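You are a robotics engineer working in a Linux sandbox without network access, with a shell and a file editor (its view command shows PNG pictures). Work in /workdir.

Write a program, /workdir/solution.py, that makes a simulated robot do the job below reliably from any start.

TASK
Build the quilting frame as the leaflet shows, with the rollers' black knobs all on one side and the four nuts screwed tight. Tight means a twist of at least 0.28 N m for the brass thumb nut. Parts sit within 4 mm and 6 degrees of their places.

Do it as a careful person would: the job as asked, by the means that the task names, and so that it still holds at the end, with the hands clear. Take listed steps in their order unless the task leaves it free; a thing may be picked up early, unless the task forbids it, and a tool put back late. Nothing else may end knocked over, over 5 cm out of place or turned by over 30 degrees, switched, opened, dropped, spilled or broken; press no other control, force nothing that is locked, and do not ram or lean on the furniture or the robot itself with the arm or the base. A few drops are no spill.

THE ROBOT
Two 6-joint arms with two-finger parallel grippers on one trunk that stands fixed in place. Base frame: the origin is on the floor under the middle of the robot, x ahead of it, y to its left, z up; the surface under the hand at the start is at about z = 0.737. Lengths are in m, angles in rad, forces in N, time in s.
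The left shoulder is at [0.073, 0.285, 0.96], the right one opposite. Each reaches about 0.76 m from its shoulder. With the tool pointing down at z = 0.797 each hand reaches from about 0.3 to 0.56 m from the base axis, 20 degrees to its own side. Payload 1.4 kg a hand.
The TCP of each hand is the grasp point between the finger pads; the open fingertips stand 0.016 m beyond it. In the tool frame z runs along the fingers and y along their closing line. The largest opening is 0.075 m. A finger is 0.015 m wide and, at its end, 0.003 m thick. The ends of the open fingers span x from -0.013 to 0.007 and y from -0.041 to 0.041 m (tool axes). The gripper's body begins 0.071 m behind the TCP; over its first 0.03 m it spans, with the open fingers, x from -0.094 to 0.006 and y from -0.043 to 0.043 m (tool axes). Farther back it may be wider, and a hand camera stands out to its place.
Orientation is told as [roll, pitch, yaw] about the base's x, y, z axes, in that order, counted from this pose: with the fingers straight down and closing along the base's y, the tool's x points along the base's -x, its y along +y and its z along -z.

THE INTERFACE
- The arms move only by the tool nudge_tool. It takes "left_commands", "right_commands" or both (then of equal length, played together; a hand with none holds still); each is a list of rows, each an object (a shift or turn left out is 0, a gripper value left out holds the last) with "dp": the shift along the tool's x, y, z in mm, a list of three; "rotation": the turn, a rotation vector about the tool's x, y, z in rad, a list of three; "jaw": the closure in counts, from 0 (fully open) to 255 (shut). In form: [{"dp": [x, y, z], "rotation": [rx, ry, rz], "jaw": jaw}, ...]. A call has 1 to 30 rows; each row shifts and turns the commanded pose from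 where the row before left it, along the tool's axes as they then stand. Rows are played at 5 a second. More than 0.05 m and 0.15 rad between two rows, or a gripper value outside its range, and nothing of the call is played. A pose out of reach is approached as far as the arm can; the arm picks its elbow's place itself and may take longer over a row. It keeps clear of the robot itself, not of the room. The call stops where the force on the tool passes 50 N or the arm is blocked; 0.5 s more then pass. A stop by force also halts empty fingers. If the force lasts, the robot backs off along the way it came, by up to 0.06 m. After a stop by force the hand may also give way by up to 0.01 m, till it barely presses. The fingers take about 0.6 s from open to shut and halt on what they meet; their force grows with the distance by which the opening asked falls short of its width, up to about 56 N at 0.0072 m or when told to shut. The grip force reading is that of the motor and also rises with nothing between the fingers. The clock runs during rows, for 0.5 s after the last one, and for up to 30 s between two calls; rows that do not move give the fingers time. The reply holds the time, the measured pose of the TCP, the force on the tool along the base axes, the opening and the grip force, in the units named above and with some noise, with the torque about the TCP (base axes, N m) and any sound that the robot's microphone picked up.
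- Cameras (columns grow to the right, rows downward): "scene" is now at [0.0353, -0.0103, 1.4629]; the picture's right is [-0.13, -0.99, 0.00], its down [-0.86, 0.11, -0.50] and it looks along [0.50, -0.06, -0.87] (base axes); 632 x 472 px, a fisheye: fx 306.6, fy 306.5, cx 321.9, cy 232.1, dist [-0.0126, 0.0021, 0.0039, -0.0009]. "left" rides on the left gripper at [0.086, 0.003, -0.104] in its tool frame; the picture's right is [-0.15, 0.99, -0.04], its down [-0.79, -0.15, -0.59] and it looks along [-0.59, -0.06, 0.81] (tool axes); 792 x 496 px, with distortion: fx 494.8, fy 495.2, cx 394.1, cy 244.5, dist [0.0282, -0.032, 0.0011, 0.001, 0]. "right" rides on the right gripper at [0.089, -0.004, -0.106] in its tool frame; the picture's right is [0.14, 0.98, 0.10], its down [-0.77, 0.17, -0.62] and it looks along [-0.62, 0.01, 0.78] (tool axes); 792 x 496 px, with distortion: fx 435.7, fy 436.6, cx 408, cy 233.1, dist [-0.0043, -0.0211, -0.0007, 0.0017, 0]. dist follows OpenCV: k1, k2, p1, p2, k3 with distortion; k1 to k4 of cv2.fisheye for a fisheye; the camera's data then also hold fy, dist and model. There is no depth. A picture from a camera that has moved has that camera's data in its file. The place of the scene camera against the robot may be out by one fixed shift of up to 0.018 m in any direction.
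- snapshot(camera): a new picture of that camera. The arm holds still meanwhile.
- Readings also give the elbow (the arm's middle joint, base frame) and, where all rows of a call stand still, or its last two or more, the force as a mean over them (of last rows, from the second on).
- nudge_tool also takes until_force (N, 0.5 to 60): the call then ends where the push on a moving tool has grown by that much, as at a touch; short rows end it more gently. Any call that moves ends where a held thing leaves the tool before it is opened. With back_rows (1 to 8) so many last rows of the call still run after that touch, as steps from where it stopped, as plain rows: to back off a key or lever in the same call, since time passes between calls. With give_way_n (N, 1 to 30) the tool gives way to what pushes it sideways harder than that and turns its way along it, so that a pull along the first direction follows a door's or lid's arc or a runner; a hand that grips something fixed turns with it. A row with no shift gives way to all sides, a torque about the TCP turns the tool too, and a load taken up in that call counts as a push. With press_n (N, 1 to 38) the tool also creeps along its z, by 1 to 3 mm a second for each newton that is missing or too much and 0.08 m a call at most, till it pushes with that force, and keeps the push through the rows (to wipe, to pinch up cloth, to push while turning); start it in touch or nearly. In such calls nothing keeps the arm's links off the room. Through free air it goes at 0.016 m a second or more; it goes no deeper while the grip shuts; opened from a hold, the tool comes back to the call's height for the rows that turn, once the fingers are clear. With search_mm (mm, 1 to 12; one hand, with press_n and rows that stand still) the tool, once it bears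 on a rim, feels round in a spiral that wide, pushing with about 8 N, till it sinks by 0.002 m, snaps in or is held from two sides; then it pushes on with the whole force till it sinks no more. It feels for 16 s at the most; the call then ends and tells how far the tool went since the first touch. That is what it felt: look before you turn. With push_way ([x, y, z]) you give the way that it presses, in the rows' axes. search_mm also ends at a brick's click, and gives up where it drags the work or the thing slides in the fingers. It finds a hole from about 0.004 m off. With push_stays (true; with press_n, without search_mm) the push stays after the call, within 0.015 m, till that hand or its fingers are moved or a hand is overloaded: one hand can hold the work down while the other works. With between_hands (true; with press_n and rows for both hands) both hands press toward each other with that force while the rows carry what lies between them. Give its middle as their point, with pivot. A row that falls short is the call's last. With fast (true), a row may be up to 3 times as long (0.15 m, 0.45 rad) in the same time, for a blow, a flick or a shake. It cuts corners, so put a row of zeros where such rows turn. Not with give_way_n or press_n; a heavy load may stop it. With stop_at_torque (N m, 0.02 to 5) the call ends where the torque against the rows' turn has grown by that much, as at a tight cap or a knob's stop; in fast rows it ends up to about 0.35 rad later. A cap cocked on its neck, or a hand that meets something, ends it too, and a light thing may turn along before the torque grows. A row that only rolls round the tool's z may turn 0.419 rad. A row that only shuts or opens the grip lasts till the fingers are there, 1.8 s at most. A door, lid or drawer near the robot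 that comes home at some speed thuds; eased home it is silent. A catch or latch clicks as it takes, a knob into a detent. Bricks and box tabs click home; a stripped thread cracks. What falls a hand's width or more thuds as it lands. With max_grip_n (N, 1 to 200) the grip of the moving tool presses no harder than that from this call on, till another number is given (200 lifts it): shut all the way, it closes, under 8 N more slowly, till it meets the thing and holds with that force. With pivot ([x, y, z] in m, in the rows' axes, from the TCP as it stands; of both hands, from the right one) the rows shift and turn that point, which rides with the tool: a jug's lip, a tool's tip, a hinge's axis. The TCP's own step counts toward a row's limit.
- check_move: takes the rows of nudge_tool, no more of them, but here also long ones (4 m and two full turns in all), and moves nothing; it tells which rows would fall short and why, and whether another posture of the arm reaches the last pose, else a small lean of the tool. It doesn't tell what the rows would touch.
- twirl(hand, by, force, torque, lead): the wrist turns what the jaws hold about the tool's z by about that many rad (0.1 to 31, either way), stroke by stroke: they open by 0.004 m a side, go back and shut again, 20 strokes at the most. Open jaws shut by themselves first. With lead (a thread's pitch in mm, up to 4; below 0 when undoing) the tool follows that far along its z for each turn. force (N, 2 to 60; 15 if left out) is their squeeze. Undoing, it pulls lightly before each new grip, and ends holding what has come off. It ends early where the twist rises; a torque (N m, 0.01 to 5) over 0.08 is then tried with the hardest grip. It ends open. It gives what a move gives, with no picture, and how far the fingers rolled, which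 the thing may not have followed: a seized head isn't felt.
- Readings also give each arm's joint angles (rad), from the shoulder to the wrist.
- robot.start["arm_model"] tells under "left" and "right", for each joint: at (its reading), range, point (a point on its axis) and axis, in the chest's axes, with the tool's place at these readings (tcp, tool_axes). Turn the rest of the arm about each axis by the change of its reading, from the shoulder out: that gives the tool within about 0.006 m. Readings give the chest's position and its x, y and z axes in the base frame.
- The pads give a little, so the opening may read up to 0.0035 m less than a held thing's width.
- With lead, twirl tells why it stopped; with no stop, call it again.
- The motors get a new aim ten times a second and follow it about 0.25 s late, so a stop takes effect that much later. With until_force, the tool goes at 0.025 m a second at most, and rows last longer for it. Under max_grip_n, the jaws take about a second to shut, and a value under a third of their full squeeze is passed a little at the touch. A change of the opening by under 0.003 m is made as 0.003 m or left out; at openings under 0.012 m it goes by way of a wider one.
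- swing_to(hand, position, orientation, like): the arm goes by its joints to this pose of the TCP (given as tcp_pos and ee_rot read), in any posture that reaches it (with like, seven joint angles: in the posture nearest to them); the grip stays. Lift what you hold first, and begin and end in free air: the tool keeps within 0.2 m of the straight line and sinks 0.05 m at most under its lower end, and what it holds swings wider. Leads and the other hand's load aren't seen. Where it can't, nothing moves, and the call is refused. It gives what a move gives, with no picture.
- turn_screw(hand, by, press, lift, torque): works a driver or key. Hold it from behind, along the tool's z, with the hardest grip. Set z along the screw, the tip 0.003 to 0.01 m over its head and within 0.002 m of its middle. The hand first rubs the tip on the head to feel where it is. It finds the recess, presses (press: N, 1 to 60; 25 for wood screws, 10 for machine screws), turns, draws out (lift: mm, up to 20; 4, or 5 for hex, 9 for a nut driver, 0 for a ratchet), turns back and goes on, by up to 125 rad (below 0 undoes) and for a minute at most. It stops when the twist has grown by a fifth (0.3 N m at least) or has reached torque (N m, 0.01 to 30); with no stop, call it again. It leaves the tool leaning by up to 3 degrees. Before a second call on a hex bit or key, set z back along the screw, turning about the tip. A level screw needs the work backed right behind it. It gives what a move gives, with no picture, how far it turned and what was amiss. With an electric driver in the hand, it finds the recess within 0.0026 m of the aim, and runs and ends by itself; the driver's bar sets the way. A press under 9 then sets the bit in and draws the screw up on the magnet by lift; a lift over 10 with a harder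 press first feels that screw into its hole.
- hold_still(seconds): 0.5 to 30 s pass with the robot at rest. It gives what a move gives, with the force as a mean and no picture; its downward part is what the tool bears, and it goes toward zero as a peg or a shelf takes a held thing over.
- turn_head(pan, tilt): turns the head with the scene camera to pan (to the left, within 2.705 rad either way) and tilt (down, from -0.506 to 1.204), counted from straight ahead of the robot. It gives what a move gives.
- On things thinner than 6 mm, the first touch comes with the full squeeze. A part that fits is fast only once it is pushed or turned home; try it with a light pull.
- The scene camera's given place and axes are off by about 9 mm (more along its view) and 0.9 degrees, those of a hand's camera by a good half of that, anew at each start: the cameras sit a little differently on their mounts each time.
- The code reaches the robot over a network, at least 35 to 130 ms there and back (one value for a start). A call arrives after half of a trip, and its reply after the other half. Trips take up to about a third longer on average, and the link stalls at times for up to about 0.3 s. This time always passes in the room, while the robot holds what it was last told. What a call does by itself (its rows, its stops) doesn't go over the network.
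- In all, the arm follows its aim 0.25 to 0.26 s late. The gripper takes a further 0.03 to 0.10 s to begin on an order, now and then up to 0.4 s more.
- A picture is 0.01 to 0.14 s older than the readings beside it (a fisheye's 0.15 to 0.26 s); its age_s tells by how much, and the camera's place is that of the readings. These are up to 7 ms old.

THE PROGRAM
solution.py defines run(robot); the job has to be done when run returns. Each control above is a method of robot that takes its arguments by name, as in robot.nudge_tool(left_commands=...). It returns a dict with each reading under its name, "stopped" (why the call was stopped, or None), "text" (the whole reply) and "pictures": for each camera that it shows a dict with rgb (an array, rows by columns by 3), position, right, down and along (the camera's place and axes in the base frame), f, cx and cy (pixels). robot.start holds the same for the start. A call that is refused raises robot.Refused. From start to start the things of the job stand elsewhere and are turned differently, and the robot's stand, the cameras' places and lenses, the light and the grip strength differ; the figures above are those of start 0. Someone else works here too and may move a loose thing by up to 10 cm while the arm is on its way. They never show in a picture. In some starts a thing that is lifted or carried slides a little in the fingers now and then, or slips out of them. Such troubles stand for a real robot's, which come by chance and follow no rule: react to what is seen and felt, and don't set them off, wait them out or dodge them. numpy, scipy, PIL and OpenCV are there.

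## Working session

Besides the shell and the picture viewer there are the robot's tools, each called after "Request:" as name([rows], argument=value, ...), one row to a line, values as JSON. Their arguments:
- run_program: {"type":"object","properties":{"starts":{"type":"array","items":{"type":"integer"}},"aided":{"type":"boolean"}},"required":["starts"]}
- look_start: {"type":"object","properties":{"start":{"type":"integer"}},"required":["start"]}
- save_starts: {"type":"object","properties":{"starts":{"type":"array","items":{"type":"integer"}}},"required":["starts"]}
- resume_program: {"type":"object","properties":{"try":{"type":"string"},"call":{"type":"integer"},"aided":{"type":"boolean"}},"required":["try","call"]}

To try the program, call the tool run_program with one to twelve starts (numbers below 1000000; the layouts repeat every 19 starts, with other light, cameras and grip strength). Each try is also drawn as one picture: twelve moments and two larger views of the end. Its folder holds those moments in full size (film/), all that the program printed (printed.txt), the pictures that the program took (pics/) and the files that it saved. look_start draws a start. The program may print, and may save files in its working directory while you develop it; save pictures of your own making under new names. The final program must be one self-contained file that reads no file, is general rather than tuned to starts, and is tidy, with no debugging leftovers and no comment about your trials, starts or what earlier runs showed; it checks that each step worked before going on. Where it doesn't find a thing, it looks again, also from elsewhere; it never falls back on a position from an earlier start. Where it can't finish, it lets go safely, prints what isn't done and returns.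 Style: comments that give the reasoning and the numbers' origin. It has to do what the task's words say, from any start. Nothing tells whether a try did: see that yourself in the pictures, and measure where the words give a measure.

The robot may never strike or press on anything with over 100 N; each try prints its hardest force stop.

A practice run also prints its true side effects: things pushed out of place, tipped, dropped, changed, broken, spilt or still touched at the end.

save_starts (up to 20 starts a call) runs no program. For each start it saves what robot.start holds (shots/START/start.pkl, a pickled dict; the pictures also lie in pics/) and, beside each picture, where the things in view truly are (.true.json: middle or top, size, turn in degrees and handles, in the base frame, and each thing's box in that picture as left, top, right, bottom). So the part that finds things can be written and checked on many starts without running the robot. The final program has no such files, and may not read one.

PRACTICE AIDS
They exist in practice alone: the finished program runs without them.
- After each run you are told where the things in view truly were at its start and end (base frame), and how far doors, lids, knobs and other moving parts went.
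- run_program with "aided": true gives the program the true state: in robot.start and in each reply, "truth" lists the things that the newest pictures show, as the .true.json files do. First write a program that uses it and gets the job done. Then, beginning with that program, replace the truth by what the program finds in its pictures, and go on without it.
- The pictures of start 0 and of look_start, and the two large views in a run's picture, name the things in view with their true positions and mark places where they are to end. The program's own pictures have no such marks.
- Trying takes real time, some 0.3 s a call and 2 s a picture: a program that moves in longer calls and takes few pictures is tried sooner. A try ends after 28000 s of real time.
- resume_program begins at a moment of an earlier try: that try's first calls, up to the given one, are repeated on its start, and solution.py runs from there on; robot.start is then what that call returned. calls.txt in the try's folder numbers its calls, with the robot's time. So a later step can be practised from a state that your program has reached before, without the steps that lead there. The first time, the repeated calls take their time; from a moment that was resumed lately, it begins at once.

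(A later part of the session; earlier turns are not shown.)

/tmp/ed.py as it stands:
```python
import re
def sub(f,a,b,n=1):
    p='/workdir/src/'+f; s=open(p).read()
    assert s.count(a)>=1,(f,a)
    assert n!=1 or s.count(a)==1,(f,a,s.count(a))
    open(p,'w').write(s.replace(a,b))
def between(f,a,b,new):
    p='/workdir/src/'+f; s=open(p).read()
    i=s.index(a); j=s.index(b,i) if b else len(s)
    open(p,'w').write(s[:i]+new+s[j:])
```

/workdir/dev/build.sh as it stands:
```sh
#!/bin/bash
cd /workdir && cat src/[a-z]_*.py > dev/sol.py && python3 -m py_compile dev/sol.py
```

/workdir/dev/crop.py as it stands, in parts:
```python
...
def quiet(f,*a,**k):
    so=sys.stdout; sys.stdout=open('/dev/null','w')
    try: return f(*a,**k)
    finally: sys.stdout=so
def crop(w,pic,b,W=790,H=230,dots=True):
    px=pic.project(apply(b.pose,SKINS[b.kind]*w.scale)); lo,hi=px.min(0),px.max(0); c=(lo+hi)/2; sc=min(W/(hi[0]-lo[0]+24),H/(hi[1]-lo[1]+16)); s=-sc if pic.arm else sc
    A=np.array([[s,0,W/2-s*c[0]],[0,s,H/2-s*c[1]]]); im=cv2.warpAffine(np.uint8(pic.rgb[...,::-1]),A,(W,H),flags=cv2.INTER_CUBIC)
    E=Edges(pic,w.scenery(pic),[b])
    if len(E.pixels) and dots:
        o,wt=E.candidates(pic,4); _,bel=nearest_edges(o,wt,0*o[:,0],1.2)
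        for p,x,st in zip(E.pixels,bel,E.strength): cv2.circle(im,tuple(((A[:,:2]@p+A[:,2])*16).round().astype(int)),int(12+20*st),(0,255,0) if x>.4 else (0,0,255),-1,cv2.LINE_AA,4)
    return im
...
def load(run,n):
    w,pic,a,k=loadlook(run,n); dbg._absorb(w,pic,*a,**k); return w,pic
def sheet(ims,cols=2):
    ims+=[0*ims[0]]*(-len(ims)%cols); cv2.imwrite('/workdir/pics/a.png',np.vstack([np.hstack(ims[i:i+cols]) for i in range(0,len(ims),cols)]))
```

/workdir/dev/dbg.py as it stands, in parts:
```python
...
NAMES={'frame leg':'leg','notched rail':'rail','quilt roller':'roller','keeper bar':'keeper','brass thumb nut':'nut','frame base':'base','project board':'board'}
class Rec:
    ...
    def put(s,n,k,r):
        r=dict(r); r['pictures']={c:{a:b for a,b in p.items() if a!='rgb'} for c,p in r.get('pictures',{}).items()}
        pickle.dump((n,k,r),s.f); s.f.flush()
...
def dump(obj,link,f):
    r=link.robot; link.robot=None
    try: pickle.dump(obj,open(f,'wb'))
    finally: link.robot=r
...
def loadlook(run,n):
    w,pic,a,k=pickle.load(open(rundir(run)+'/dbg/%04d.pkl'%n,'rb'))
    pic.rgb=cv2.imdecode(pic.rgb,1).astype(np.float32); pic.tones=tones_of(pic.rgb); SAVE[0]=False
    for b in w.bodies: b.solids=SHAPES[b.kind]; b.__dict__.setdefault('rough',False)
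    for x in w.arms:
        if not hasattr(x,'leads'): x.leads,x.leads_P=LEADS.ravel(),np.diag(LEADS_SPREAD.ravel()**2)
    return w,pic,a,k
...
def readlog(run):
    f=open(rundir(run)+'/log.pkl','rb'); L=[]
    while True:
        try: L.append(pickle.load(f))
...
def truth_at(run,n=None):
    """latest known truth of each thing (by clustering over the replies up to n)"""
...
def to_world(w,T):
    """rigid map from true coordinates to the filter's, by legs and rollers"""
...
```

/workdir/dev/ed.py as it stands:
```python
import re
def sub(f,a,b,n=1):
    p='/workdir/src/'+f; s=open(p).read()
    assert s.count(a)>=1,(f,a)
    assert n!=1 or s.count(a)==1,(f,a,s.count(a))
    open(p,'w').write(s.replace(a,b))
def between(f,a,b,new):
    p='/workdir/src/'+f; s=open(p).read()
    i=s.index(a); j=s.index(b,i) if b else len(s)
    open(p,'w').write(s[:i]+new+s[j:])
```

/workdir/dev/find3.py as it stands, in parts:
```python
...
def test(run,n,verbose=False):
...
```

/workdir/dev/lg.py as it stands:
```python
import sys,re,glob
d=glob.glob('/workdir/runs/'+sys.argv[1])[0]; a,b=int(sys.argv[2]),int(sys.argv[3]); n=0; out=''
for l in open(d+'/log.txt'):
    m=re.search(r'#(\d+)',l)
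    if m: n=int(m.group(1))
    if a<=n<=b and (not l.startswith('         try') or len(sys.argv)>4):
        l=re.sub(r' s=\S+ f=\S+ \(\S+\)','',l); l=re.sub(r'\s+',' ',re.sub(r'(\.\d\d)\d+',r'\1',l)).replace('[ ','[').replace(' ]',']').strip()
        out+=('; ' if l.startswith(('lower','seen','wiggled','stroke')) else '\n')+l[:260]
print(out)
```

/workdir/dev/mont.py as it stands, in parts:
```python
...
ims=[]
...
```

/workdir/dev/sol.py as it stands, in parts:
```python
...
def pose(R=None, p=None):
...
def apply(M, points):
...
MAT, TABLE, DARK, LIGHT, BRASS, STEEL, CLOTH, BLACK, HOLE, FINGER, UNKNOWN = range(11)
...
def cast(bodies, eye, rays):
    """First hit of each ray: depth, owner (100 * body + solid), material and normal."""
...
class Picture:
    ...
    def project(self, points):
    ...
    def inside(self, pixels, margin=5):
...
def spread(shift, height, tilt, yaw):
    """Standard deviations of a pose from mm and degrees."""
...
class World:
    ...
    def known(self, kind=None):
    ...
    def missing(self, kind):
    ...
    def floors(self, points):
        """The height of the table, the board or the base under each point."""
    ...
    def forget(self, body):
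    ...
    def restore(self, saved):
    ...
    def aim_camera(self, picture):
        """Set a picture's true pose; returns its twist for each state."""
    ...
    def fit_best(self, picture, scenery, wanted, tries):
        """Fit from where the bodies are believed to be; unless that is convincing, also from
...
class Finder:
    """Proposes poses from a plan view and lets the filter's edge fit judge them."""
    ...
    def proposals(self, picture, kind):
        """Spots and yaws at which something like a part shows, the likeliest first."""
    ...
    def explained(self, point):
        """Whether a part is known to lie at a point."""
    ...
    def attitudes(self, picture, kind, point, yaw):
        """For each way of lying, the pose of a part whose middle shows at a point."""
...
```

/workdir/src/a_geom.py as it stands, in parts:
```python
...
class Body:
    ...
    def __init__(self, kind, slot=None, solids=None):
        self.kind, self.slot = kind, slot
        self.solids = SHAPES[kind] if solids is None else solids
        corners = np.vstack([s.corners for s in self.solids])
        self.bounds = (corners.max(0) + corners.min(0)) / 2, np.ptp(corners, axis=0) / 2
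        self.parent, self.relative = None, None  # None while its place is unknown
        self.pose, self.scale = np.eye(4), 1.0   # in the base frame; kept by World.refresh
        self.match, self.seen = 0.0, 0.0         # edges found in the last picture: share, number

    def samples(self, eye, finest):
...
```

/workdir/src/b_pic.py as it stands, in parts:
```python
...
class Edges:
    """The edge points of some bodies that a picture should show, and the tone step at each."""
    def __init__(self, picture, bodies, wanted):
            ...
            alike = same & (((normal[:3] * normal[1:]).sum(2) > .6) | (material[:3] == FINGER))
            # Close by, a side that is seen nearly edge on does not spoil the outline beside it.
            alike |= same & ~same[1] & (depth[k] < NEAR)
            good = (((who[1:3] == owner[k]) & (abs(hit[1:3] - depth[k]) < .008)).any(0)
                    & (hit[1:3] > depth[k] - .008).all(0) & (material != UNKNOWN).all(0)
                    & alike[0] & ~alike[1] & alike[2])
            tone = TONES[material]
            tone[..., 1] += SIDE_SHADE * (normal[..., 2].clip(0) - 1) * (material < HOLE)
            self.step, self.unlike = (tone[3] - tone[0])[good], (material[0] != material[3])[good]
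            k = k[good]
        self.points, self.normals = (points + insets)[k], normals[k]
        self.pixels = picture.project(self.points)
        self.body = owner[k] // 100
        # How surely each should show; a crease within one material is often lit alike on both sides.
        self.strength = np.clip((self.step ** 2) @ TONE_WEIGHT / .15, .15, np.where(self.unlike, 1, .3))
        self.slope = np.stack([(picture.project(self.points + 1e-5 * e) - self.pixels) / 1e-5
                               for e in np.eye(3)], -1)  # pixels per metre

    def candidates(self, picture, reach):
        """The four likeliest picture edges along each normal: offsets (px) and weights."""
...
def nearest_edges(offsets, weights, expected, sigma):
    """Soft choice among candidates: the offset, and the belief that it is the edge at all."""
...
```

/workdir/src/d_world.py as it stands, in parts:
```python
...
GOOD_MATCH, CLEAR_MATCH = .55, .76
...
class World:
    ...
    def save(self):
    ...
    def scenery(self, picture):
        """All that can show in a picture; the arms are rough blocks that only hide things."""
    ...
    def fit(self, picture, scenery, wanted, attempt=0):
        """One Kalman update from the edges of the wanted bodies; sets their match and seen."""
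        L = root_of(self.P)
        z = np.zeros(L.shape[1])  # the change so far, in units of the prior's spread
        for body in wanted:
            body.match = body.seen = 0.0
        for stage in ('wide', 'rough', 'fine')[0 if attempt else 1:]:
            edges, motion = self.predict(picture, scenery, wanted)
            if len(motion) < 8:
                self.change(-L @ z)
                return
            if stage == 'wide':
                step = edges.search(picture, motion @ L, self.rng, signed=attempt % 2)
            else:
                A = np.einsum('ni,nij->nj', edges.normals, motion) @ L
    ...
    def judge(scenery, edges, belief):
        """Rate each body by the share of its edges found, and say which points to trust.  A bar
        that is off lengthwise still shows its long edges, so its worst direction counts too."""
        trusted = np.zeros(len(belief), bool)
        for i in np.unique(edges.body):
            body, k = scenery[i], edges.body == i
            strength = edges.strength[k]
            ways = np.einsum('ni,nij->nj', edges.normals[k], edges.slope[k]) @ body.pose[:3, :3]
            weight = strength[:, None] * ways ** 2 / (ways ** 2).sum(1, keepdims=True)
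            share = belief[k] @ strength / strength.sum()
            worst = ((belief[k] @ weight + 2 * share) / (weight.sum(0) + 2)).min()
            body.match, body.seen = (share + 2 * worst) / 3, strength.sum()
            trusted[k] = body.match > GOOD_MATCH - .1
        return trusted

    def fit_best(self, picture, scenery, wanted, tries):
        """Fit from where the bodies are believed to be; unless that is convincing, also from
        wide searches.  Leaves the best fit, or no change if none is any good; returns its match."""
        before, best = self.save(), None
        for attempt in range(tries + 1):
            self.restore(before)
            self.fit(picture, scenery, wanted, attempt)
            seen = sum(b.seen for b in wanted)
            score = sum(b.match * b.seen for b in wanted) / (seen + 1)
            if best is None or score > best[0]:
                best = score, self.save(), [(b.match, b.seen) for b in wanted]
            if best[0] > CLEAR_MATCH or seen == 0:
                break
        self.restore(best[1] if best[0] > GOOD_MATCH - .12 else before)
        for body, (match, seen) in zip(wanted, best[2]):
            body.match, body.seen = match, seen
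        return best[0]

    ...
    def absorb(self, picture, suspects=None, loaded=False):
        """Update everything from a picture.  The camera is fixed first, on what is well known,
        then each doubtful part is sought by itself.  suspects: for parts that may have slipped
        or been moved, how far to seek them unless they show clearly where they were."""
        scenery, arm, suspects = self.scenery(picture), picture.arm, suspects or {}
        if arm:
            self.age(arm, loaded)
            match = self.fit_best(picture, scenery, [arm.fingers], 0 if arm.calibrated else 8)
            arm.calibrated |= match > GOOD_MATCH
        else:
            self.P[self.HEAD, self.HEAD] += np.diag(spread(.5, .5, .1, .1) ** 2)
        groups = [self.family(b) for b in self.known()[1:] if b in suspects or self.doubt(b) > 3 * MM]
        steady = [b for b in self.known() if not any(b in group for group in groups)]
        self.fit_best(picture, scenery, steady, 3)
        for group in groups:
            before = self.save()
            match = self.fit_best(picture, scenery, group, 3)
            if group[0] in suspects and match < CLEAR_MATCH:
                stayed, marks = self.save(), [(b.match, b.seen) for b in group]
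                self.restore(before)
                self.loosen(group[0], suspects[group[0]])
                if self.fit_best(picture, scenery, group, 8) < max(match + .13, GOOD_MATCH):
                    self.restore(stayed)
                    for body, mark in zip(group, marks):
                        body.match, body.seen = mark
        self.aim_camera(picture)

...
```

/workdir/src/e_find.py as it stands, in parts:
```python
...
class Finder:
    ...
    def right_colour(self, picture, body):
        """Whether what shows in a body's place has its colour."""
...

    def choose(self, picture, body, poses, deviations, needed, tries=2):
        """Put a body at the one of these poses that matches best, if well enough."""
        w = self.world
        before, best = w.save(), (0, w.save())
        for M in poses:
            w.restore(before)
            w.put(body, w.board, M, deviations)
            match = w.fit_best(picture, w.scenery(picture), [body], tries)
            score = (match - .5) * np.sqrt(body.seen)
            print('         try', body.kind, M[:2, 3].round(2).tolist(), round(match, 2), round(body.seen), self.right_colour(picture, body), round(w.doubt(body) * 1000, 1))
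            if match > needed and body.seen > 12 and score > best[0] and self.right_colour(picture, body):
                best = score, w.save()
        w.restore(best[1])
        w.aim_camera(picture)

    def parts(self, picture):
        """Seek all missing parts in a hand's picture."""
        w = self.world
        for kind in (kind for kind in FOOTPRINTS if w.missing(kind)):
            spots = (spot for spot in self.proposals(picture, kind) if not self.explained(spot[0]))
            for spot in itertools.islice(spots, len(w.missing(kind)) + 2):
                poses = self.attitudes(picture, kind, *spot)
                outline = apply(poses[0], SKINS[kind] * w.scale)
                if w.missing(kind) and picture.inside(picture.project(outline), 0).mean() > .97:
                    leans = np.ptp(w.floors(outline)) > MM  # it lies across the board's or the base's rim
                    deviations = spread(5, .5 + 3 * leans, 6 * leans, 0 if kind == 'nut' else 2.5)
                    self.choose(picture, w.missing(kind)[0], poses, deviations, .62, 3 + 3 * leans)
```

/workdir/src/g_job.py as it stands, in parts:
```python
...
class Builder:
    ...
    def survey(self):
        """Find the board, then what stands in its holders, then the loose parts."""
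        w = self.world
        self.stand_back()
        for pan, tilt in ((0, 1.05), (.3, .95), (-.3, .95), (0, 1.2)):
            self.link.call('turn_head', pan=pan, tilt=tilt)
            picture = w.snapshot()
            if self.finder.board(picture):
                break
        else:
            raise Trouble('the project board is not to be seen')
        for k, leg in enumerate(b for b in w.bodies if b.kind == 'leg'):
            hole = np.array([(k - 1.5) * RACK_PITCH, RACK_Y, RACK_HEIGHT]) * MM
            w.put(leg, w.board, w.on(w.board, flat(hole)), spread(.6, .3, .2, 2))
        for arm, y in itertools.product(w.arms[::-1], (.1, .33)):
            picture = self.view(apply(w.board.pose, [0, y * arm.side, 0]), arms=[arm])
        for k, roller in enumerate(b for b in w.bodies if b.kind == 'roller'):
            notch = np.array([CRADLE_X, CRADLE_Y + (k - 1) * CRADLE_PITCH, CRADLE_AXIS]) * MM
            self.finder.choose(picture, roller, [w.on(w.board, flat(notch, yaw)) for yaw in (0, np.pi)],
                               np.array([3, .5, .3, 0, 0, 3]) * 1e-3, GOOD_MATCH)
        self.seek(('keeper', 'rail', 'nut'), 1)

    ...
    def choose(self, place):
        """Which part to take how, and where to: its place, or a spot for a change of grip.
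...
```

```bash
cd /workdir && cat > /tmp/t1.py <<'E'
import sys; sys.path.insert(0,'/workdir/dev')
from crop import *
ims=[]
for run,n,p,att in (('028_start61',41,[.73,-.13],0),('028_start118',36,[.72,-.16],1),('028_start62',22,[.34,.04],2)):
    w,pic=quiet(load,run,n); b=quiet(fit_at,w,pic,'rail',np.array(p),0,att)
    print(run,b.match,b.seen, b.pose[:3,3], pic.pose[:3,3])
    ims+=[crop(w,pic,b),crop(w,pic,b,dots=False)]
sheet(ims)
E
python3 /tmp/t1.py
```

```text
028_start61 0.6007224347127244 117.75 [ 0.7 -0.1  0.8] [ 0.4 -0.2  1.1]
028_start118 0.5839661890570315 96.85000000000001 [ 0.7 -0.2  0.8] [ 0.4 -0.2  1.1]
028_start62 0.551245509358668 95.39999999999999 [0.3 0.  0.8] [0.2 0.3 1.1]
```

View /workdir/pics/a.png

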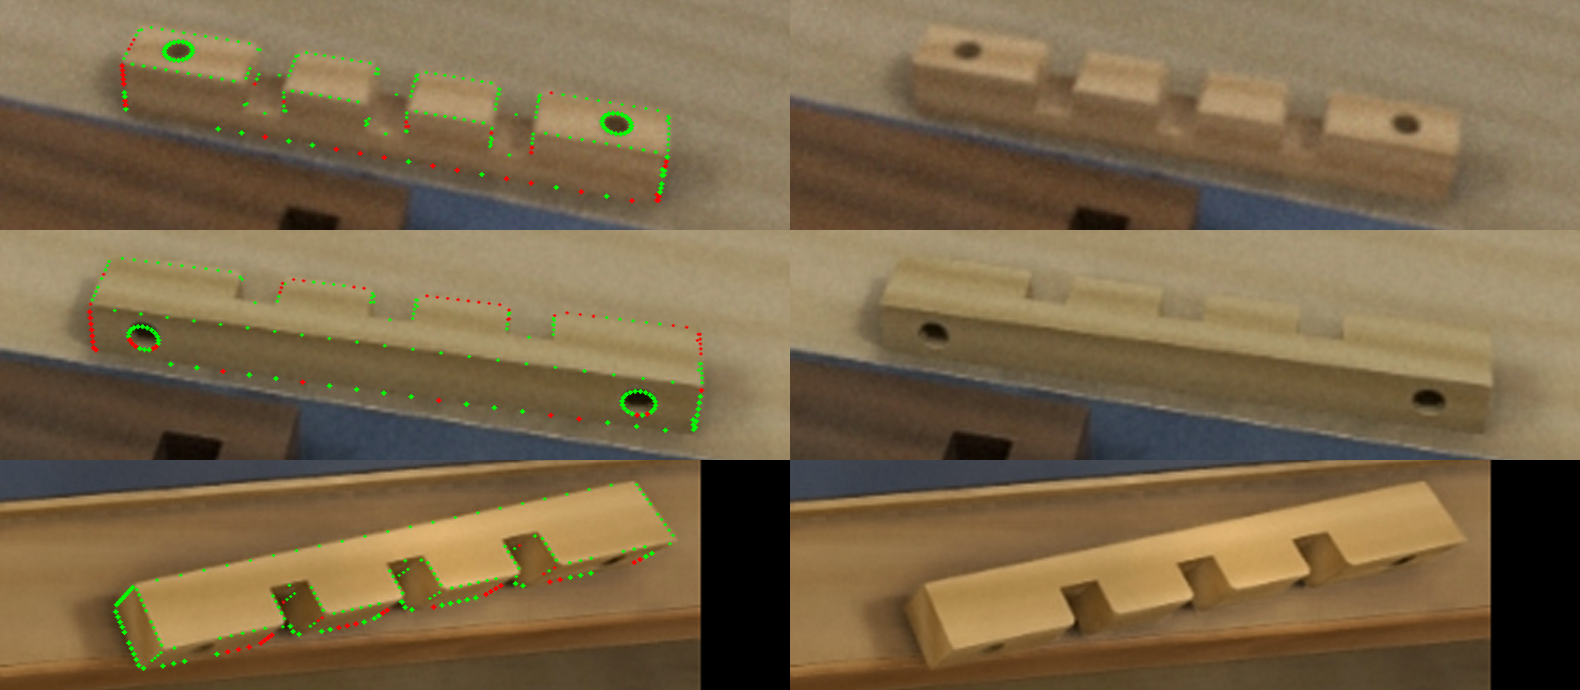

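```bash
cd /workdir && cat /tmp/mock2.txt; python3 - <<'E'
import sys; sys.path.insert(0,'dev')
from ed import *
sub('b_pic.py','''            self.step, self.unlike = (tone[3] - tone[0])[good], (material[0] != material[3])[good]
''','''            material[material == TABLE] = LIGHT  # the table may well be of the same pale wood
            self.step, self.unlike = (tone[3] - tone[0])[good], (material[0] != material[3])[good]
''')
sub('d_world.py','''            trusted[k] = body.match''','''            body.evidence = (belief[k] - .35).sum()
            trusted[k] = body.match''')
E
bash dev/build.sh
cat > /tmp/t1.py <<'E'
import sys; sys.path.insert(0,'/workdir/dev')
from crop import *
ims=[]
for run,n,p,att in (('028_start61',41,[.73,-.13],0),('028_start118',36,[.72,-.16],1),('028_start62',22,[.34,.04],2)):
  for a in range(4):
    w,pic=quiet(load,run,n); b=quiet(fit_at,w,pic,'rail',np.array(p),0,a)
    E=Edges(pic,w.scenery(pic),[b]); o,wt=E.candidates(pic,4); _,bel=nearest_edges(o,wt,0*o[:,0],1.2)
    print(run,a,'*'*(a==att),'%.2f %.0f'%(b.match,b.seen),'n',len(bel),'mean %.2f'%bel.mean(),'ev %.1f'%(bel-.35).sum(),'evw %.1f'%((bel-.35)@E.strength), 'sq %.1f'%((bel-.35)@np.sqrt(E.strength)))
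E
python3 /tmp/t1.py
```

```text
028_start61 0 * 0.73 89 n 249 mean 0.72 ev 90.9 evw 36.8 sq 54.0
028_start61 1  0.19 72 n 196 mean 0.36 ev 1.5 evw -9.1 sq -5.8
028_start61 2  0.20 96 n 253 mean 0.33 ev -4.0 evw -10.4 sq -8.4
028_start61 3  0.61 78 n 190 mean 0.59 ev 44.9 evw 26.3 sq 32.3
028_start118 0  0.16 84 n 221 mean 0.26 ev -21.0 evw -15.4 sq -17.4
028_start118 1 * 0.63 71 n 195 mean 0.59 ev 47.0 evw 21.2 sq 29.4
028_start118 2  0.14 57 n 168 mean 0.26 ev -14.6 evw -10.1 sq -12.0
028_start118 3  0.17 60 n 127 mean 0.32 ev -4.4 evw -11.6 sq -9.5
028_start62 0  0.19 95 n 255 mean 0.40 ev 11.8 evw -8.9 sq -2.6
028_start62 1  0.55 43 n 174 mean 0.65 ev 52.2 evw 11.9 sq 24.6
028_start62 2 * 0.73 49 n 191 mean 0.77 ev 79.7 evw 20.7 sq 40.2
028_start62 3  0.18 77 n 177 mean 0.48 ev 22.7 evw -5.1 sq 4.1
```

```bash
cd /workdir && python3 dev/lg.py 028_start118 14 70 all | cut -c1-200 | head -90
```

```text
look #14 scene cam 1.8mm 0.14deg leg2:0.58/37 leg3:0.56/33 leg4:0.59/32 leg5:0.61/35
look #16 right cam 1.2mm 0.10deg
try rail [0.62, -0.32] 0.46 159 False 0.8
try rail [0.62, -0.32] 0.2 113 False 7.6
try rail [0.62, -0.32] 0.16 102 False 7.6
try rail [0.62, -0.32] 0.44 132 False 7.6
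try rail [0.71, -0.05] 0.26 93 True 7.6
try rail [0.71, -0.04] 0.7 78 True 1.3
try rail [0.71, -0.04] 0.53 96 True 1.3
try rail [0.71, -0.05] 0.47 41 True 1.5
try rail [0.76, 0.14] 0.24 92 True 7.6
try rail [0.76, 0.14] 0.23 104 False 7.6
try rail [0.76, 0.14] 0.2 147 True 7.6
try rail [0.76, 0.14] 0.17 102 True 7.6
try rail [0.76, 0.12] 0.24 93 True 7.6
try rail [0.76, 0.12] 0.19 105 True 7.6
try rail [0.76, 0.12] 0.23 151 True 7.6
try rail [0.76, 0.12] 0.14 98 True 7.6
try keeper [0.63, -0.32] 0.8 102 True 0.9
try keeper [0.62, -0.32] 0.57 71 True 1.0
try keeper [0.76, 0.15] 0.25 73 False 7.6
try keeper [0.76, 0.14] 0.27 95 False 7.6
try nut [0.53, -0.31] 0.48 44 False 0.9
try nut [0.53, -0.31] 0.54 47 False 0.9
try nut [0.72, -0.11] 0.0 0 False 11.9
try nut [0.72, -0.11] 0.0 0 False 11.9
try nut [0.7, 0.04] 0.0 0 False 11.9
try nut [0.7, 0.04] 0.0 0 False 11.9
try nut [0.78, -0.66] 0.28 40 True 7.1
try nut [0.78, -0.66] 0.2 34 True 7.1
look #18 right cam 1.5mm 0.19deg rai6:0.56/10
try rail [0.45, -0.3] 0.68 170 False 3.7
try rail [0.45, -0.3] 0.46 96 False 4.2
try rail [0.45, -0.3] 0.19 113 False 12.2
try rail [0.45, -0.3] 0.87 74 False 5.9
try rail [0.45, -0.06] 0.1 181 False 7.6
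try rail [0.45, -0.06] 0.06 170 False 7.6
try rail [0.45, -0.06] 0.14 189 False 7.6
try rail [0.45, -0.06] 0.05 159 False 7.6
try rail [0.75, 0.19] 0.23 72 True 7.6
try rail [0.75, 0.19] 0.13 79 True 7.6
try rail [0.75, 0.19] 0.14 132 True 7.6
try rail [0.75, 0.19] 0.52 80 False 2.0
try keeper [0.46, -0.3] 0.84 102 True 5.5
try keeper [0.46, -0.3] 0.5 60 True 4.3
try nut [0.44, -0.0] 0.87 50 True 1.0
try nut [0.44, -0.0] 0.7 51 True 1.1
try nut [0.45, -0.05] 0.83 49 True 1.0
try nut [0.45, -0.05] 0.7 58 True 1.0
try nut [0.45, -0.09] 0.84 51 True 0.9
try nut [0.45, -0.09] 0.7 59 True 0.9
look #21 left cam 0.7mm 0.14deg leg5:0.63/52 kee12:0.86/28[0.2 -0.1 -0.4][-1.8 0.2 -0.]
try rail [0.53, 0.18] 0.86 178 True 0.8
try rail [0.53, 0.18] 0.73 134 True 0.9
try rail [0.53, 0.18] 0.59 135 True 0.9
try rail [0.53, 0.18] 0.76 159 True 0.8
try nut [0.45, 0.07] 0.76 51 True 1.0
try nut [0.45, 0.07] 0.71 49 True 1.0
TAKE shove rail 7.63 right 55.63 [8.9 -139.7 0.] True
look #26 right cam 5.7mm 0.58deg boa0:0.67/37[-0.2 0.1 -1.2][0. 0. 0.1] bas1:0.53/64 rai6:0.56/98
look #28 right cam 0.6mm 0.35deg boa0:0.54/19 rai6:0.62/90
look #36 right cam 0.4mm 0.18deg
try rail [0.72, -0.16] 0.17 69 True 12.2
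try rail [0.72, -0.16] 0.58 93 True 3.3
try rail [0.72, -0.16] 0.13 60 True 12.2
try rail [0.72, -0.16] 0.63 56 True 4.5
! rails [(array([713.3, -164.8, 745.4]), np.float64(-1.0)), (array([529.7, 177.3, 762.3]), np.float64(1.0))]
```

```bash
cd /workdir && cat /tmp/mock2.txt; python3 - <<'E'
import sys; sys.path.insert(0,'dev')
from ed import *
sub('d_world.py','''            body.evidence = (belief[k] - .35).sum()
''','''            body.evidence = (belief[k] - .35).sum()  # by chance, a third of all points find an edge
''')
sub('d_world.py','''            body.match = body.seen = 0.0
''','''            body.marks = 0.0, 0.0, 0.0
''')
sub('d_world.py','''best = score, self.save(), [(b.match, b.seen) for b in wanted]''','''best = score, self.save(), [b.marks for b in wanted]''')
sub('d_world.py','''        for body, (match, seen) in zip(wanted, best[2]):
            body.match, body.seen = match, seen
''','''        for body, marks in zip(wanted, best[2]):
            body.marks = marks
''')
sub('d_world.py','''                stayed, marks = self.save(), [(b.match, b.seen) for b in group]''','''                stayed, earlier = self.save(), [b.marks for b in group]''')
sub('d_world.py','''                    for body, mark in zip(group, marks):
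                        body.match, body.seen = mark
''','''                    for body, marks in zip(group, earlier):
                        body.marks = marks
''')
sub('d_world.py','''            body.match, body.seen = (share + 2 * worst) / 3, strength.sum()
            body.evidence = (belief[k] - .35).sum()  # by chance, a third of all points find an edge
''','''            # A third of all points would find an edge by chance.
            body.marks = (share + 2 * worst) / 3, strength.sum(), (belief[k] - .35).sum()
''')
sub('d_world.py','sets their match and seen.','sets their marks.')
sub('a_geom.py','''        self.match, self.seen = 0.0, 0.0         # edges found in the last picture: share, number
''','''        self.marks = 0.0, 0.0, 0.0

    # From the last picture: the share of its edges that were found, how many clear edge points
    # should have shown, and how many more were found than by chance.
    match = property(lambda self: self.marks[0])
    seen = property(lambda self: self.marks[1])
    evidence = property(lambda self: self.marks[2])
''')
sub('e_find.py','''            score = (match - .5) * np.sqrt(body.seen)
''','')
sub('e_find.py','''round(body.seen), self''','''round(body.seen), round(body.evidence), self''')
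sub('e_find.py','''body.seen > 12 and score > best[0] and self.right_colour(picture, body):
                best = score, w.save()''','''body.seen > 12 and body.evidence > best[0] and self.right_colour(picture, body):
                best = body.evidence, w.save()''')
sub('e_find.py','''deviations, .62, 3 + 3 * leans)''','''deviations, GOOD_MATCH, 3 + 3 * leans)''')
E
sed -i "s/b.__dict__.setdefault('rough',False)/b.__dict__.setdefault('marks',(0,0,0))/" dev/dbg.py
sed -i "s/^    for x in w.arms:\$/    for x in w.arms:\n        x.fingers.__dict__.setdefault('marks',(0,0,0))/" dev/dbg.py
bash dev/build.sh
cat > dev/find4.py <<'E'
import sys; sys.path.insert(0,'/workdir/dev')
from find3 import *
for run in sys.argv[1:]:
    if ':' in run: r,n=run.split(':'); test(r,int(n),True); continue
    for n in [i for i,(n,k,r) in enumerate(readlog(run)) if k.get('camera') in('left','right')][4:8]: test(run,n)
E
python3 dev/find4.py 028_start118:36 028_start61:41 028_start62:22 | cut -c1-150 | grep -v 'False'
```

```text
The frame is built and its four nuts are tight.
real 250 s, cpu 250 s
robot time 2043.4000000001859
028_start118 36 r miss-r[312 360] 6s
         try rail [0.63, 0.22] 0.54 54 21 True 4.9
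         try rail [0.63, 0.22] 0.44 32 10 True 5.5
         try rail [0.63, 0.22] 0.49 22 13 True 5.4
         try rail [0.63, 0.22] 0.12 52 -10 True 12.2
         try rail [0.72, -0.17] 0.15 84 -18 True 7.6
         try rail [0.72, -0.17] 0.62 71 46 True 0.9
         try rail [0.72, -0.17] 0.13 57 -14 True 7.6
         try rail [0.72, -0.17] 0.17 60 -3 True 7.6
         try rail [0.72, -0.23] 0.18 89 -20 True 12.2
         try rail [0.72, -0.23] 0.17 49 -13 True 12.2
         try rail [0.72, -0.23] 0.19 58 -23 True 12.2
         try rail [0.72, -0.23] 0.46 48 8 True 6.4
         try keeper [0.63, 0.23] 0.16 46 -4 True 12.2
         try keeper [0.63, 0.22] 0.24 19 -3 True 12.2

028_start61 41 r r!BAD(109,91) miss-r[309 306] 4s
         try rail [0.73, -0.13] 0.72 89 91 True 0.9
         try rail [0.73, -0.13] 0.19 72 3 True 7.6
         try rail [0.73, -0.13] 0.19 96 -5 True 7.6
         try rail [0.73, -0.13] 0.6 78 43 True 0.9
         try rail [0.63, 0.22] 0.54 35 14 True 5.0
         try rail [0.63, 0.22] 0.57 36 16 True 5.1
         try rail [0.63, 0.22] 0.48 8 7 True 7.0
         try rail [0.63, 0.22] 0.48 27 5 True 6.2

028_start62 22 r n n 2s
         try rail [0.34, 0.05] 0.19 95 2 True 7.6
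         try rail [0.34, 0.04] 0.54 43 51 True 0.8
         try rail [0.34, 0.04] 0.72 49 80 True 0.8
         try rail [0.34, 0.05] 0.18 77 17 True 7.6
         try nut [0.43, 0.1] 0.77 51 25 True 0.9
         try nut [0.43, 0.1] 0.69 55 23 True 0.9
         try nut [0.43, -0.02] 0.85 50 28 True 1.0
         try nut [0.43, -0.02] 0.63 54 20 True 1.1
         try nut [0.32, 0.44] 0.14 51 -9 True 7.1
         try nut [0.32, 0.44] 0.14 51 -9 True 7.1
         try nut [0.31, 0.41] 0.15 52 -8 True 7.1
         try nut [0.31, 0.41] 0.14 52 -8 True 7.1
```

```bash
cd /workdir && python3 - <<'E'
import sys; sys.path.insert(0,'dev')
from ed import *
sub('e_find.py','def choose(self, picture, body, poses, deviations, needed, tries=2):','def choose(self, picture, body, poses, deviations, tries=2):')
sub('e_find.py','''            if match > needed and body.seen > 12 and body.evidence > best[0] and self.right_colour(picture, body):
''','''            # Many edges make up for faint ones, as those of a rail on a wooden table are.
            sure = match + min(body.evidence / 700, .1) > GOOD_MATCH + .09 and body.seen > 12
            if sure and body.evidence > best[0] and self.right_colour(picture, body):
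''')
sub('e_find.py','deviations, GOOD_MATCH, 3 + 3 * leans)','deviations, 3 + 3 * leans)')
sub('g_job.py','np.array([3, .5, .3, 0, 0, 3]) * 1e-3, GOOD_MATCH)','np.array([3, .5, .3, 0, 0, 3]) * 1e-3)')
E
bash dev/build.sh
(python3 dev/find4.py $(cd runs; ls -d 021_* ) > /tmp/f1.txt 2>&1 &) ; python3 dev/find4.py $(cd runs; ls -d 022_* 028_*) > /tmp/f2.txt 2>&1; sleep 20; cat /tmp/f1.txt /tmp/f2.txt | grep -c . ; cat /tmp/f1.txt /tmp/f2.txt | grep -E 'BAD|miss|Error'
```

```text
53
021_start77 18 r r!BAD(26,5) n n n 4s
021_start77 23 miss-r[494 117] k n 6s
021_start80 23 miss-r[185 124] k n 6s
021_start84 23 miss-r[617 321] k 4s
021_start85 24 r r!BAD(101,5) miss-k[428 358] 5s
021_start86 21 miss-r[526 261] k 7s
021_start86 23 r!BAD(1,180) 6s
021_start87 17 r miss-k[580 315] n n 3s
021_start87 24 r miss-k[589 102] n n 5s
028_start118 16 r!BAD(6,10) k 5s
028_start118 18 miss-r[246 161] k k n n n 7s
028_start118 21 r miss-r[469 238] k n n n n 7s
028_start61 19 miss-r[198 123] k k n n miss-n[ 18 318] 5s
028_start61 22 r miss-r[469 234] k n n n n 6s
028_start61 27 miss-r[250 261] 2s
028_start62 20 r!BAD(7,90) miss-r[354 322] k k!BAD(9,0) n n!BAD(2,180) n n 7s
028_start62 26 miss-r[357 324] miss-r[440 116] k k!BAD(12,0) n!BAD(2,180) n n n 7s
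028_start65 19 miss-r[573 301] k k n 4s
028_start65 26 r miss-r[345 106] k!BAD(73,7) miss-k[330 199] miss-n[247  98] miss-n[227 107] miss-n[214 114] miss-n[215 126] 4s
028_start73 19 r miss-r[169 365] k k!BAD(10,7) n n n n 7s
028_start73 23 miss-r[348 362] n n n n 6s
028_start73 25 miss-r[331 321] n n n n 2s
028_start96 17 miss-r[580 180] k k n!BAD(2,180) n n n 5s
028_start96 23 r r!BAD(91,94) 7s
```

```bash
cd /workdir && sleep 45; tail -n +30 /tmp/f1.txt | grep -E 'BAD|miss|Error'; python3 dev/find4.py 021_start77:18 021_start85:24 021_start86:23 028_start62:20 028_start96:17 028_start96:23 028_start118:16 028_start73:19| cut -c1-150 | grep -v 'False' | awk '!/try/ || $5>0.5' | sed 's/^ *try//' | grep .; python3 dev/mont.py pics/a.png 2 1 /tmp/f_77_18.png /tmp/f_85_24.png /tmp/f_86_23.png /tmp/f_62_20.png /tmp/f_96_17.png /tmp/f_96_23.png
```

```text
021_start89 17 r miss-r[275  85] k miss-k[620 292] n n miss-n[219 179] miss-n[258 188] 7s
021_start91 16 r r!BAD(44,2) k miss-k[556 269] n n n n 7s
021_start92 23 k k n n miss-n[247 255] 5s
021_start77 18 r r!BAD(26,5) n n n 4s
 rail [0.48, 0.27] 0.88 207 129 True 0.5
 rail [0.48, 0.27] 0.67 133 56 True 0.6
 rail [0.48, 0.27] 0.65 132 54 True 0.6
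 rail [0.48, 0.27] 0.88 109 61 True 0.6
 rail [0.7, -0.26] 0.68 34 48 True 5.2
 rail [0.71, -0.26] 0.52 26 27 True 6.1
 rail [0.7, -0.26] 0.61 49 36 True 5.3
 nut [0.42, 0.13] 0.87 50 29 True 0.8
 nut [0.42, 0.13] 0.73 54 25 True 0.8
 nut [0.43, -0.03] 0.87 51 30 True 1.0
 nut [0.43, -0.03] 0.6 56 20 True 1.0
 nut [0.4, 0.09] 0.85 51 29 True 0.8
 nut [0.4, 0.09] 0.64 57 19 True 0.8
021_start85 24 r r!BAD(101,5) miss-k[428 358] 5s
 rail [0.52, -0.11] 0.85 171 126 True 0.6
 rail [0.52, -0.11] 0.63 162 56 True 0.7
 rail [0.52, -0.11] 0.67 145 64 True 0.7
 rail [0.59, -0.18] 0.67 187 87 True 3.7
 rail [0.59, -0.18] 0.74 81 46 True 5.0
021_start86 23 r!BAD(1,180) 5s
 rail [0.72, -0.17] 0.64 32 22 True 1.3
028_start62 20 r!BAD(7,90) miss-r[354 322] k k!BAD(9,0) n n!BAD(2,180) n n 6s
 rail [0.48, -0.23] 0.77 76 40 True 1.6
 keeper [0.53, -0.31] 0.84 42 26 True 2.5
 keeper [0.52, -0.31] 0.52 50 13 True 2.7
 keeper [0.6, -0.38] 0.59 33 15 True 7.4
 keeper [0.6, -0.37] 0.56 26 14 True 7.6
 keeper [0.53, -0.36] 0.77 19 12 True 3.6
 keeper [0.53, -0.36] 0.58 35 19 True 3.1
 nut [0.41, -0.09] 0.82 50 27 True 1.1
 nut [0.41, -0.09] 0.73 37 18 True 1.2
 nut [0.43, 0.1] 0.82 49 26 True 0.9
 nut [0.43, 0.1] 0.79 53 27 True 0.9
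 nut [0.43, -0.02] 0.83 50 27 True 1.0
 nut [0.43, -0.02] 0.77 48 24 True 1.0
 nut [0.4, -0.15] 0.87 52 30 True 1.2
 nut [0.4, -0.15] 0.81 33 19 True 1.3
028_start96 17 miss-r[580 180] k k n!BAD(2,180) n n n 4s
 keeper [0.44, -0.2] 0.86 90 50 True 5.3
 keeper [0.44, -0.2] 0.72 66 26 True 4.0
 keeper [0.49, -0.3] 0.88 117 66 True 0.7
 nut [0.42, -0.03] 0.75 50 24 True 1.0
 nut [0.42, -0.03] 0.74 56 25 True 0.9
 nut [0.42, 0.13] 0.86 51 29 True 1.1
 nut [0.42, 0.13] 0.71 41 18 True 1.2
 nut [0.39, -0.07] 0.81 51 27 True 0.9
 nut [0.39, -0.07] 0.75 52 25 True 0.9
 nut [0.4, 0.09] 0.86 49 28 True 1.1
 nut [0.4, 0.09] 0.7 44 20 True 1.1
028_start96 23 r r!BAD(91,94) 7s
 rail [0.71, -0.29] 0.8 61 91 True 1.0
 rail [0.71, -0.29] 0.57 53 39 True 1.1
 rail [0.64, -0.31] 0.63 20 12 True 4.7
028_start118 16 r!BAD(6,10) k 4s
 rail [0.71, -0.04] 0.78 59 57 True 4.4
 rail [0.71, -0.04] 0.65 68 42 True 4.4
 keeper [0.62, -0.32] 0.81 102 56 True 0.9
 keeper [0.62, -0.32] 0.56 71 21 True 1.0
028_start73 19 r miss-r[169 365] k k!BAD(10,7) n n n n 6s
 rail [0.4, 0.3] 0.82 134 101 True 1.3
 rail [0.4, 0.3] 0.55 126 42 True 1.4
 keeper [0.3, -0.14] 0.87 117 71 True 0.7
 keeper [0.29, -0.14] 0.67 98 35 True 0.7
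 keeper [0.48, -0.18] 0.78 51 28 True 6.6
 keeper [0.48, -0.18] 0.56 30 10 True 7.0
 nut [0.3, 0.13] 0.86 49 28 True 1.1
 nut [0.3, 0.13] 0.69 44 20 True 1.1
 nut [0.29, 0.22] 0.86 51 30 True 1.2
 nut [0.29, 0.22] 0.7 42 17 True 1.2
 nut [0.3, 0.08] 0.83 52 29 True 1.0
 nut [0.3, 0.08] 0.69 55 24 True 1.0
 nut [0.3, -0.02] 0.86 50 29 True 0.9
 nut [0.3, -0.02] 0.73 55 25 True 0.9
```

View /workdir/pics/a.png

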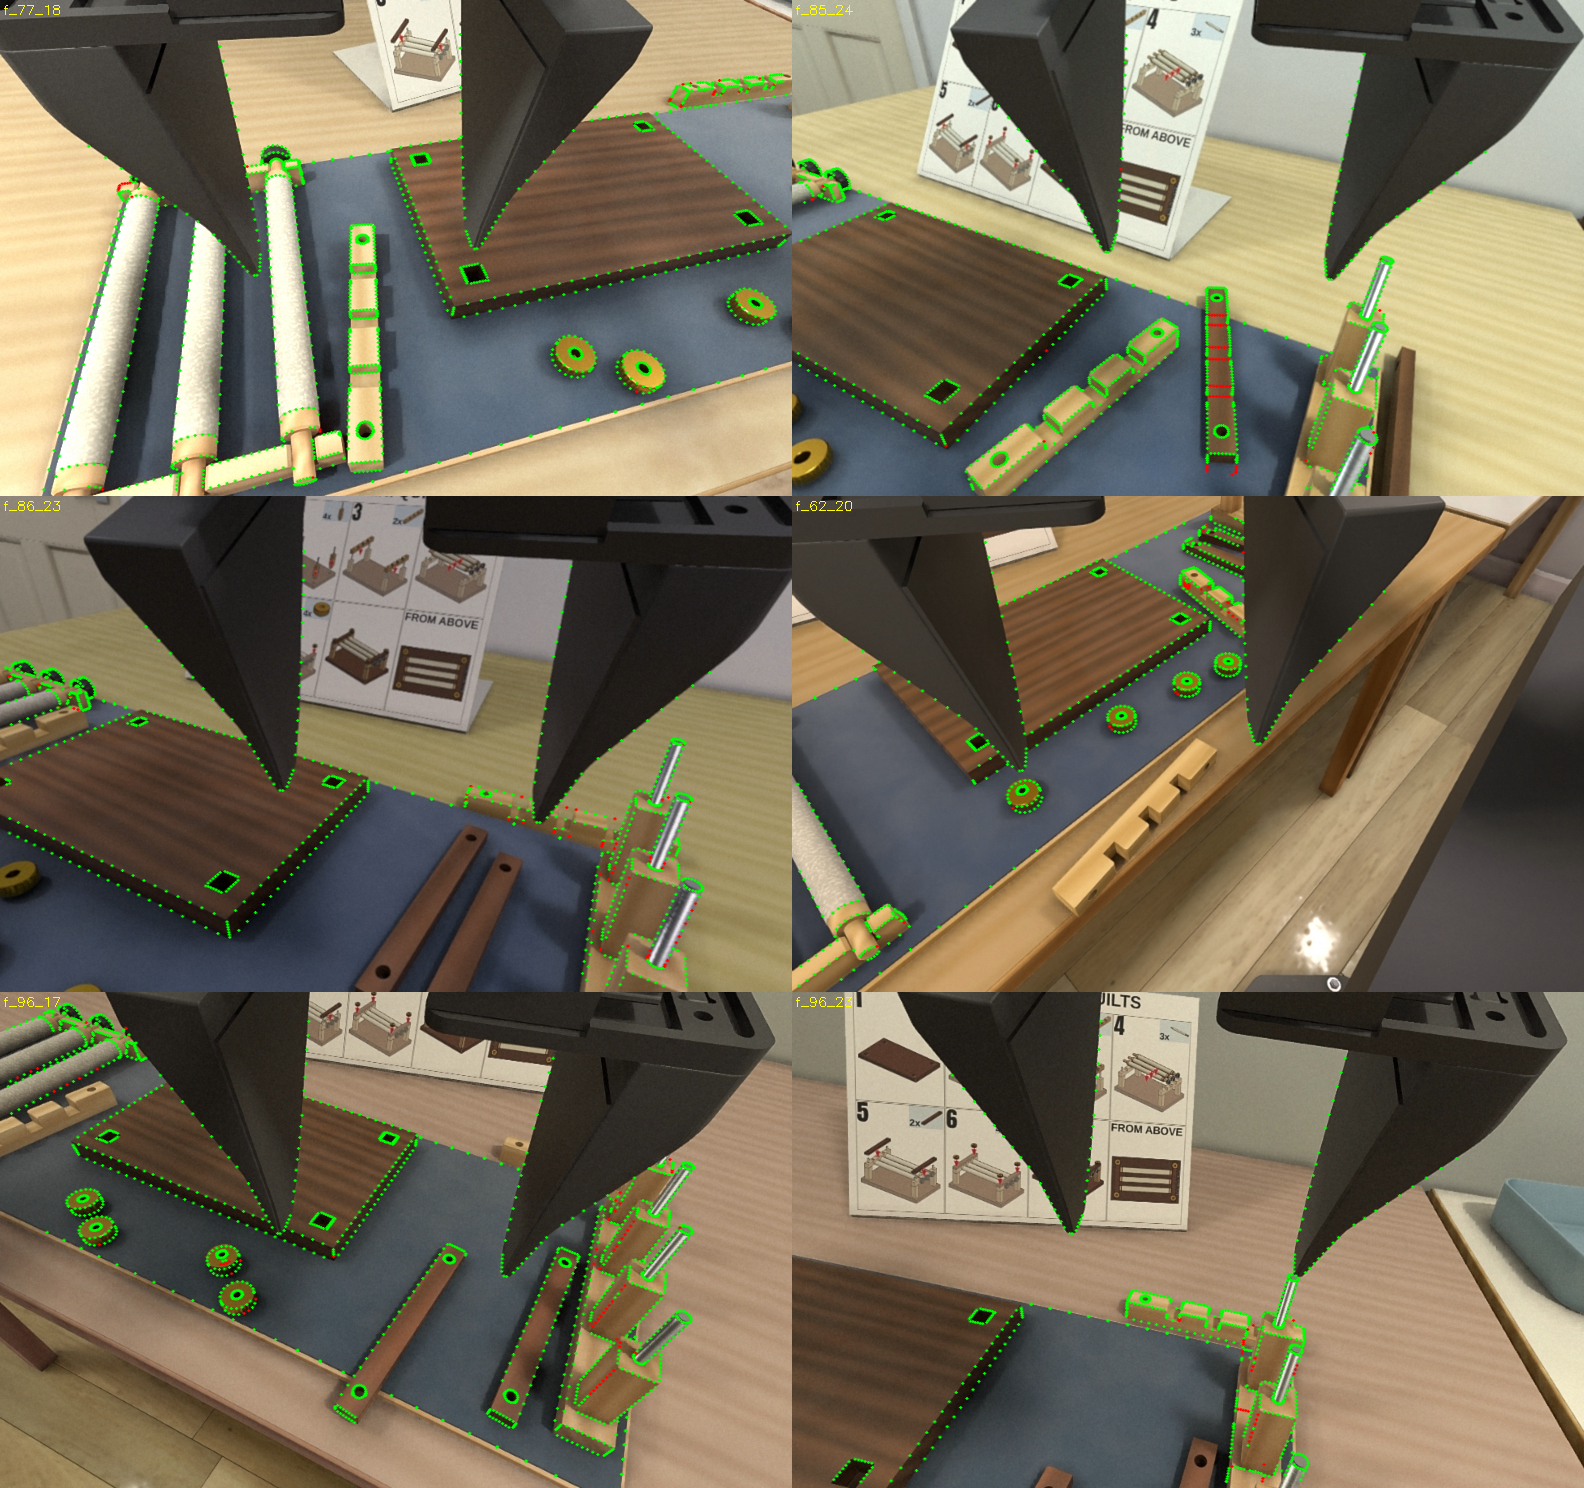

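```bash
cd /workdir && cat > dev/findset.py <<'E'
import sys; sys.path.insert(0,'/workdir/dev')
from crop import *
out=[]
for run in sys.argv[2:]:
    L=readlog(run)
    for n in [i for i,(n,k,r) in enumerate(L) if k.get('camera') in('left','right')][4:9]:
        T=truth_at(run,n+1); w,pic=quiet(load,run,n); F=Finder(w); G=to_world(w,T)
        T=[t for t in (L[n][2].get('truth') or []) if t['name'] in NAMES]
        if pic.arm.held: continue
        for b in w.known():
            if b.kind in('rail','keeper','nut') and b.parent is w.board: w.forget(b)
        done=[]
        for kind in ('rail','keeper','nut'):
            for sp in [s for s in F.proposals(pic,kind) if not F.explained(s[0])][:6 if kind=='nut' else 4]:
                if any(norm(sp[0]-p)<.02 and (k=='nut')==(kind=='nut') for p,k in done): continue
                done.append((sp[0],kind)); hyp=[]
                for k2 in (['nut'] if kind=='nut' else ['rail','keeper']):
                    for a,M in enumerate(F.attitudes(pic,k2,*sp)):
                        o=apply(M,SKINS[k2]*w.scale)
                        if pic.inside(pic.project(o),0).mean()<.97: continue
                        leans=np.ptp(w.floors(o))>MM; sv=w.save(); b=w.missing(k2)[0]
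                        w.put(b,w.board,M,spread(5,.5+3*leans,6*leans,0 if k2=='nut' else 2.5)); w.fit_best(pic,w.scenery(pic),[b],3+3*leans); w.aim_camera(pic)
                        if b.match>.43:
                            E=Edges(pic,w.scenery(pic),[b])
                            if len(E.pixels):
                                of,wt=E.candidates(pic,4); _,bel=nearest_edges(of,wt,0*of[:,0],1.2)
                                t=min(T,key=lambda t:norm(b.pose[:3,3]-apply(G,t['centre']))); d=norm(b.pose[:3,3]-apply(G,t['centre'])); dt=np.arccos(np.clip(b.pose[2,2],-1,1))/DEG-t['tilt']
                                eye=pic.pose[:3,3]; o=apply(b.pose,SKINS[k2]*w.scale*.8); scn=[x for x in w.scenery(pic) if x is not b and x is not w.board]
                                hid=(cast(scn,eye,o-eye)[0]<1).mean()
                                hyp.append(dict(kind=k2,att=a,match=b.match,seen=b.seen,bel=bel,st=E.strength,col=F.right_colour(pic,b),tk=NAMES[t['name']],d=d,dt=dt,hid=hid,far=norm(eye-b.pose[:3,3]),leans=leans,tt=t['tilt']))
                        w.restore(sv); w.aim_camera(pic)
                if hyp: out.append((run,n,sp[0],hyp))
pickle.dump(out,open(sys.argv[1],'wb'))
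E
(python3 dev/findset.py /tmp/s1.pkl $(cd runs; ls -d 021_* ) > /tmp/f1.txt 2>&1 &) ; timeout 570 python3 dev/findset.py /tmp/s2.pkl $(cd runs; ls -d 028_*) > /tmp/f2.txt 2>&1; cat /tmp/f1.txt /tmp/f2.txt; ls -la /tmp/s?.pkl; python3 - <<'E'
import json,glob,collections
c=collections.Counter()
for f in glob.glob('/workdir/shots/*/pics/*scene*.true.json'):
    T=json.load(open(f)); T=T if isinstance(T,list) else T.get('things')
    for t in T: c[t['name'],round(t.get('tilt',0)/45)*45]+=1
print(c)
E
```

```text
-rw-r--r-- 1 agent agent 627902 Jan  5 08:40 /tmp/s2.pkl
Counter({('brass thumb nut', 0): 312, ('frame leg', 0): 302, ('quilt roller', 0): 233, ('keeper bar', 0): 150, ('notched rail', 0): 142, ('project board', 0): 49, ('notched rail', 90): 14, ('frame base', 0): 11, ('keeper bar', 90): 6})
```

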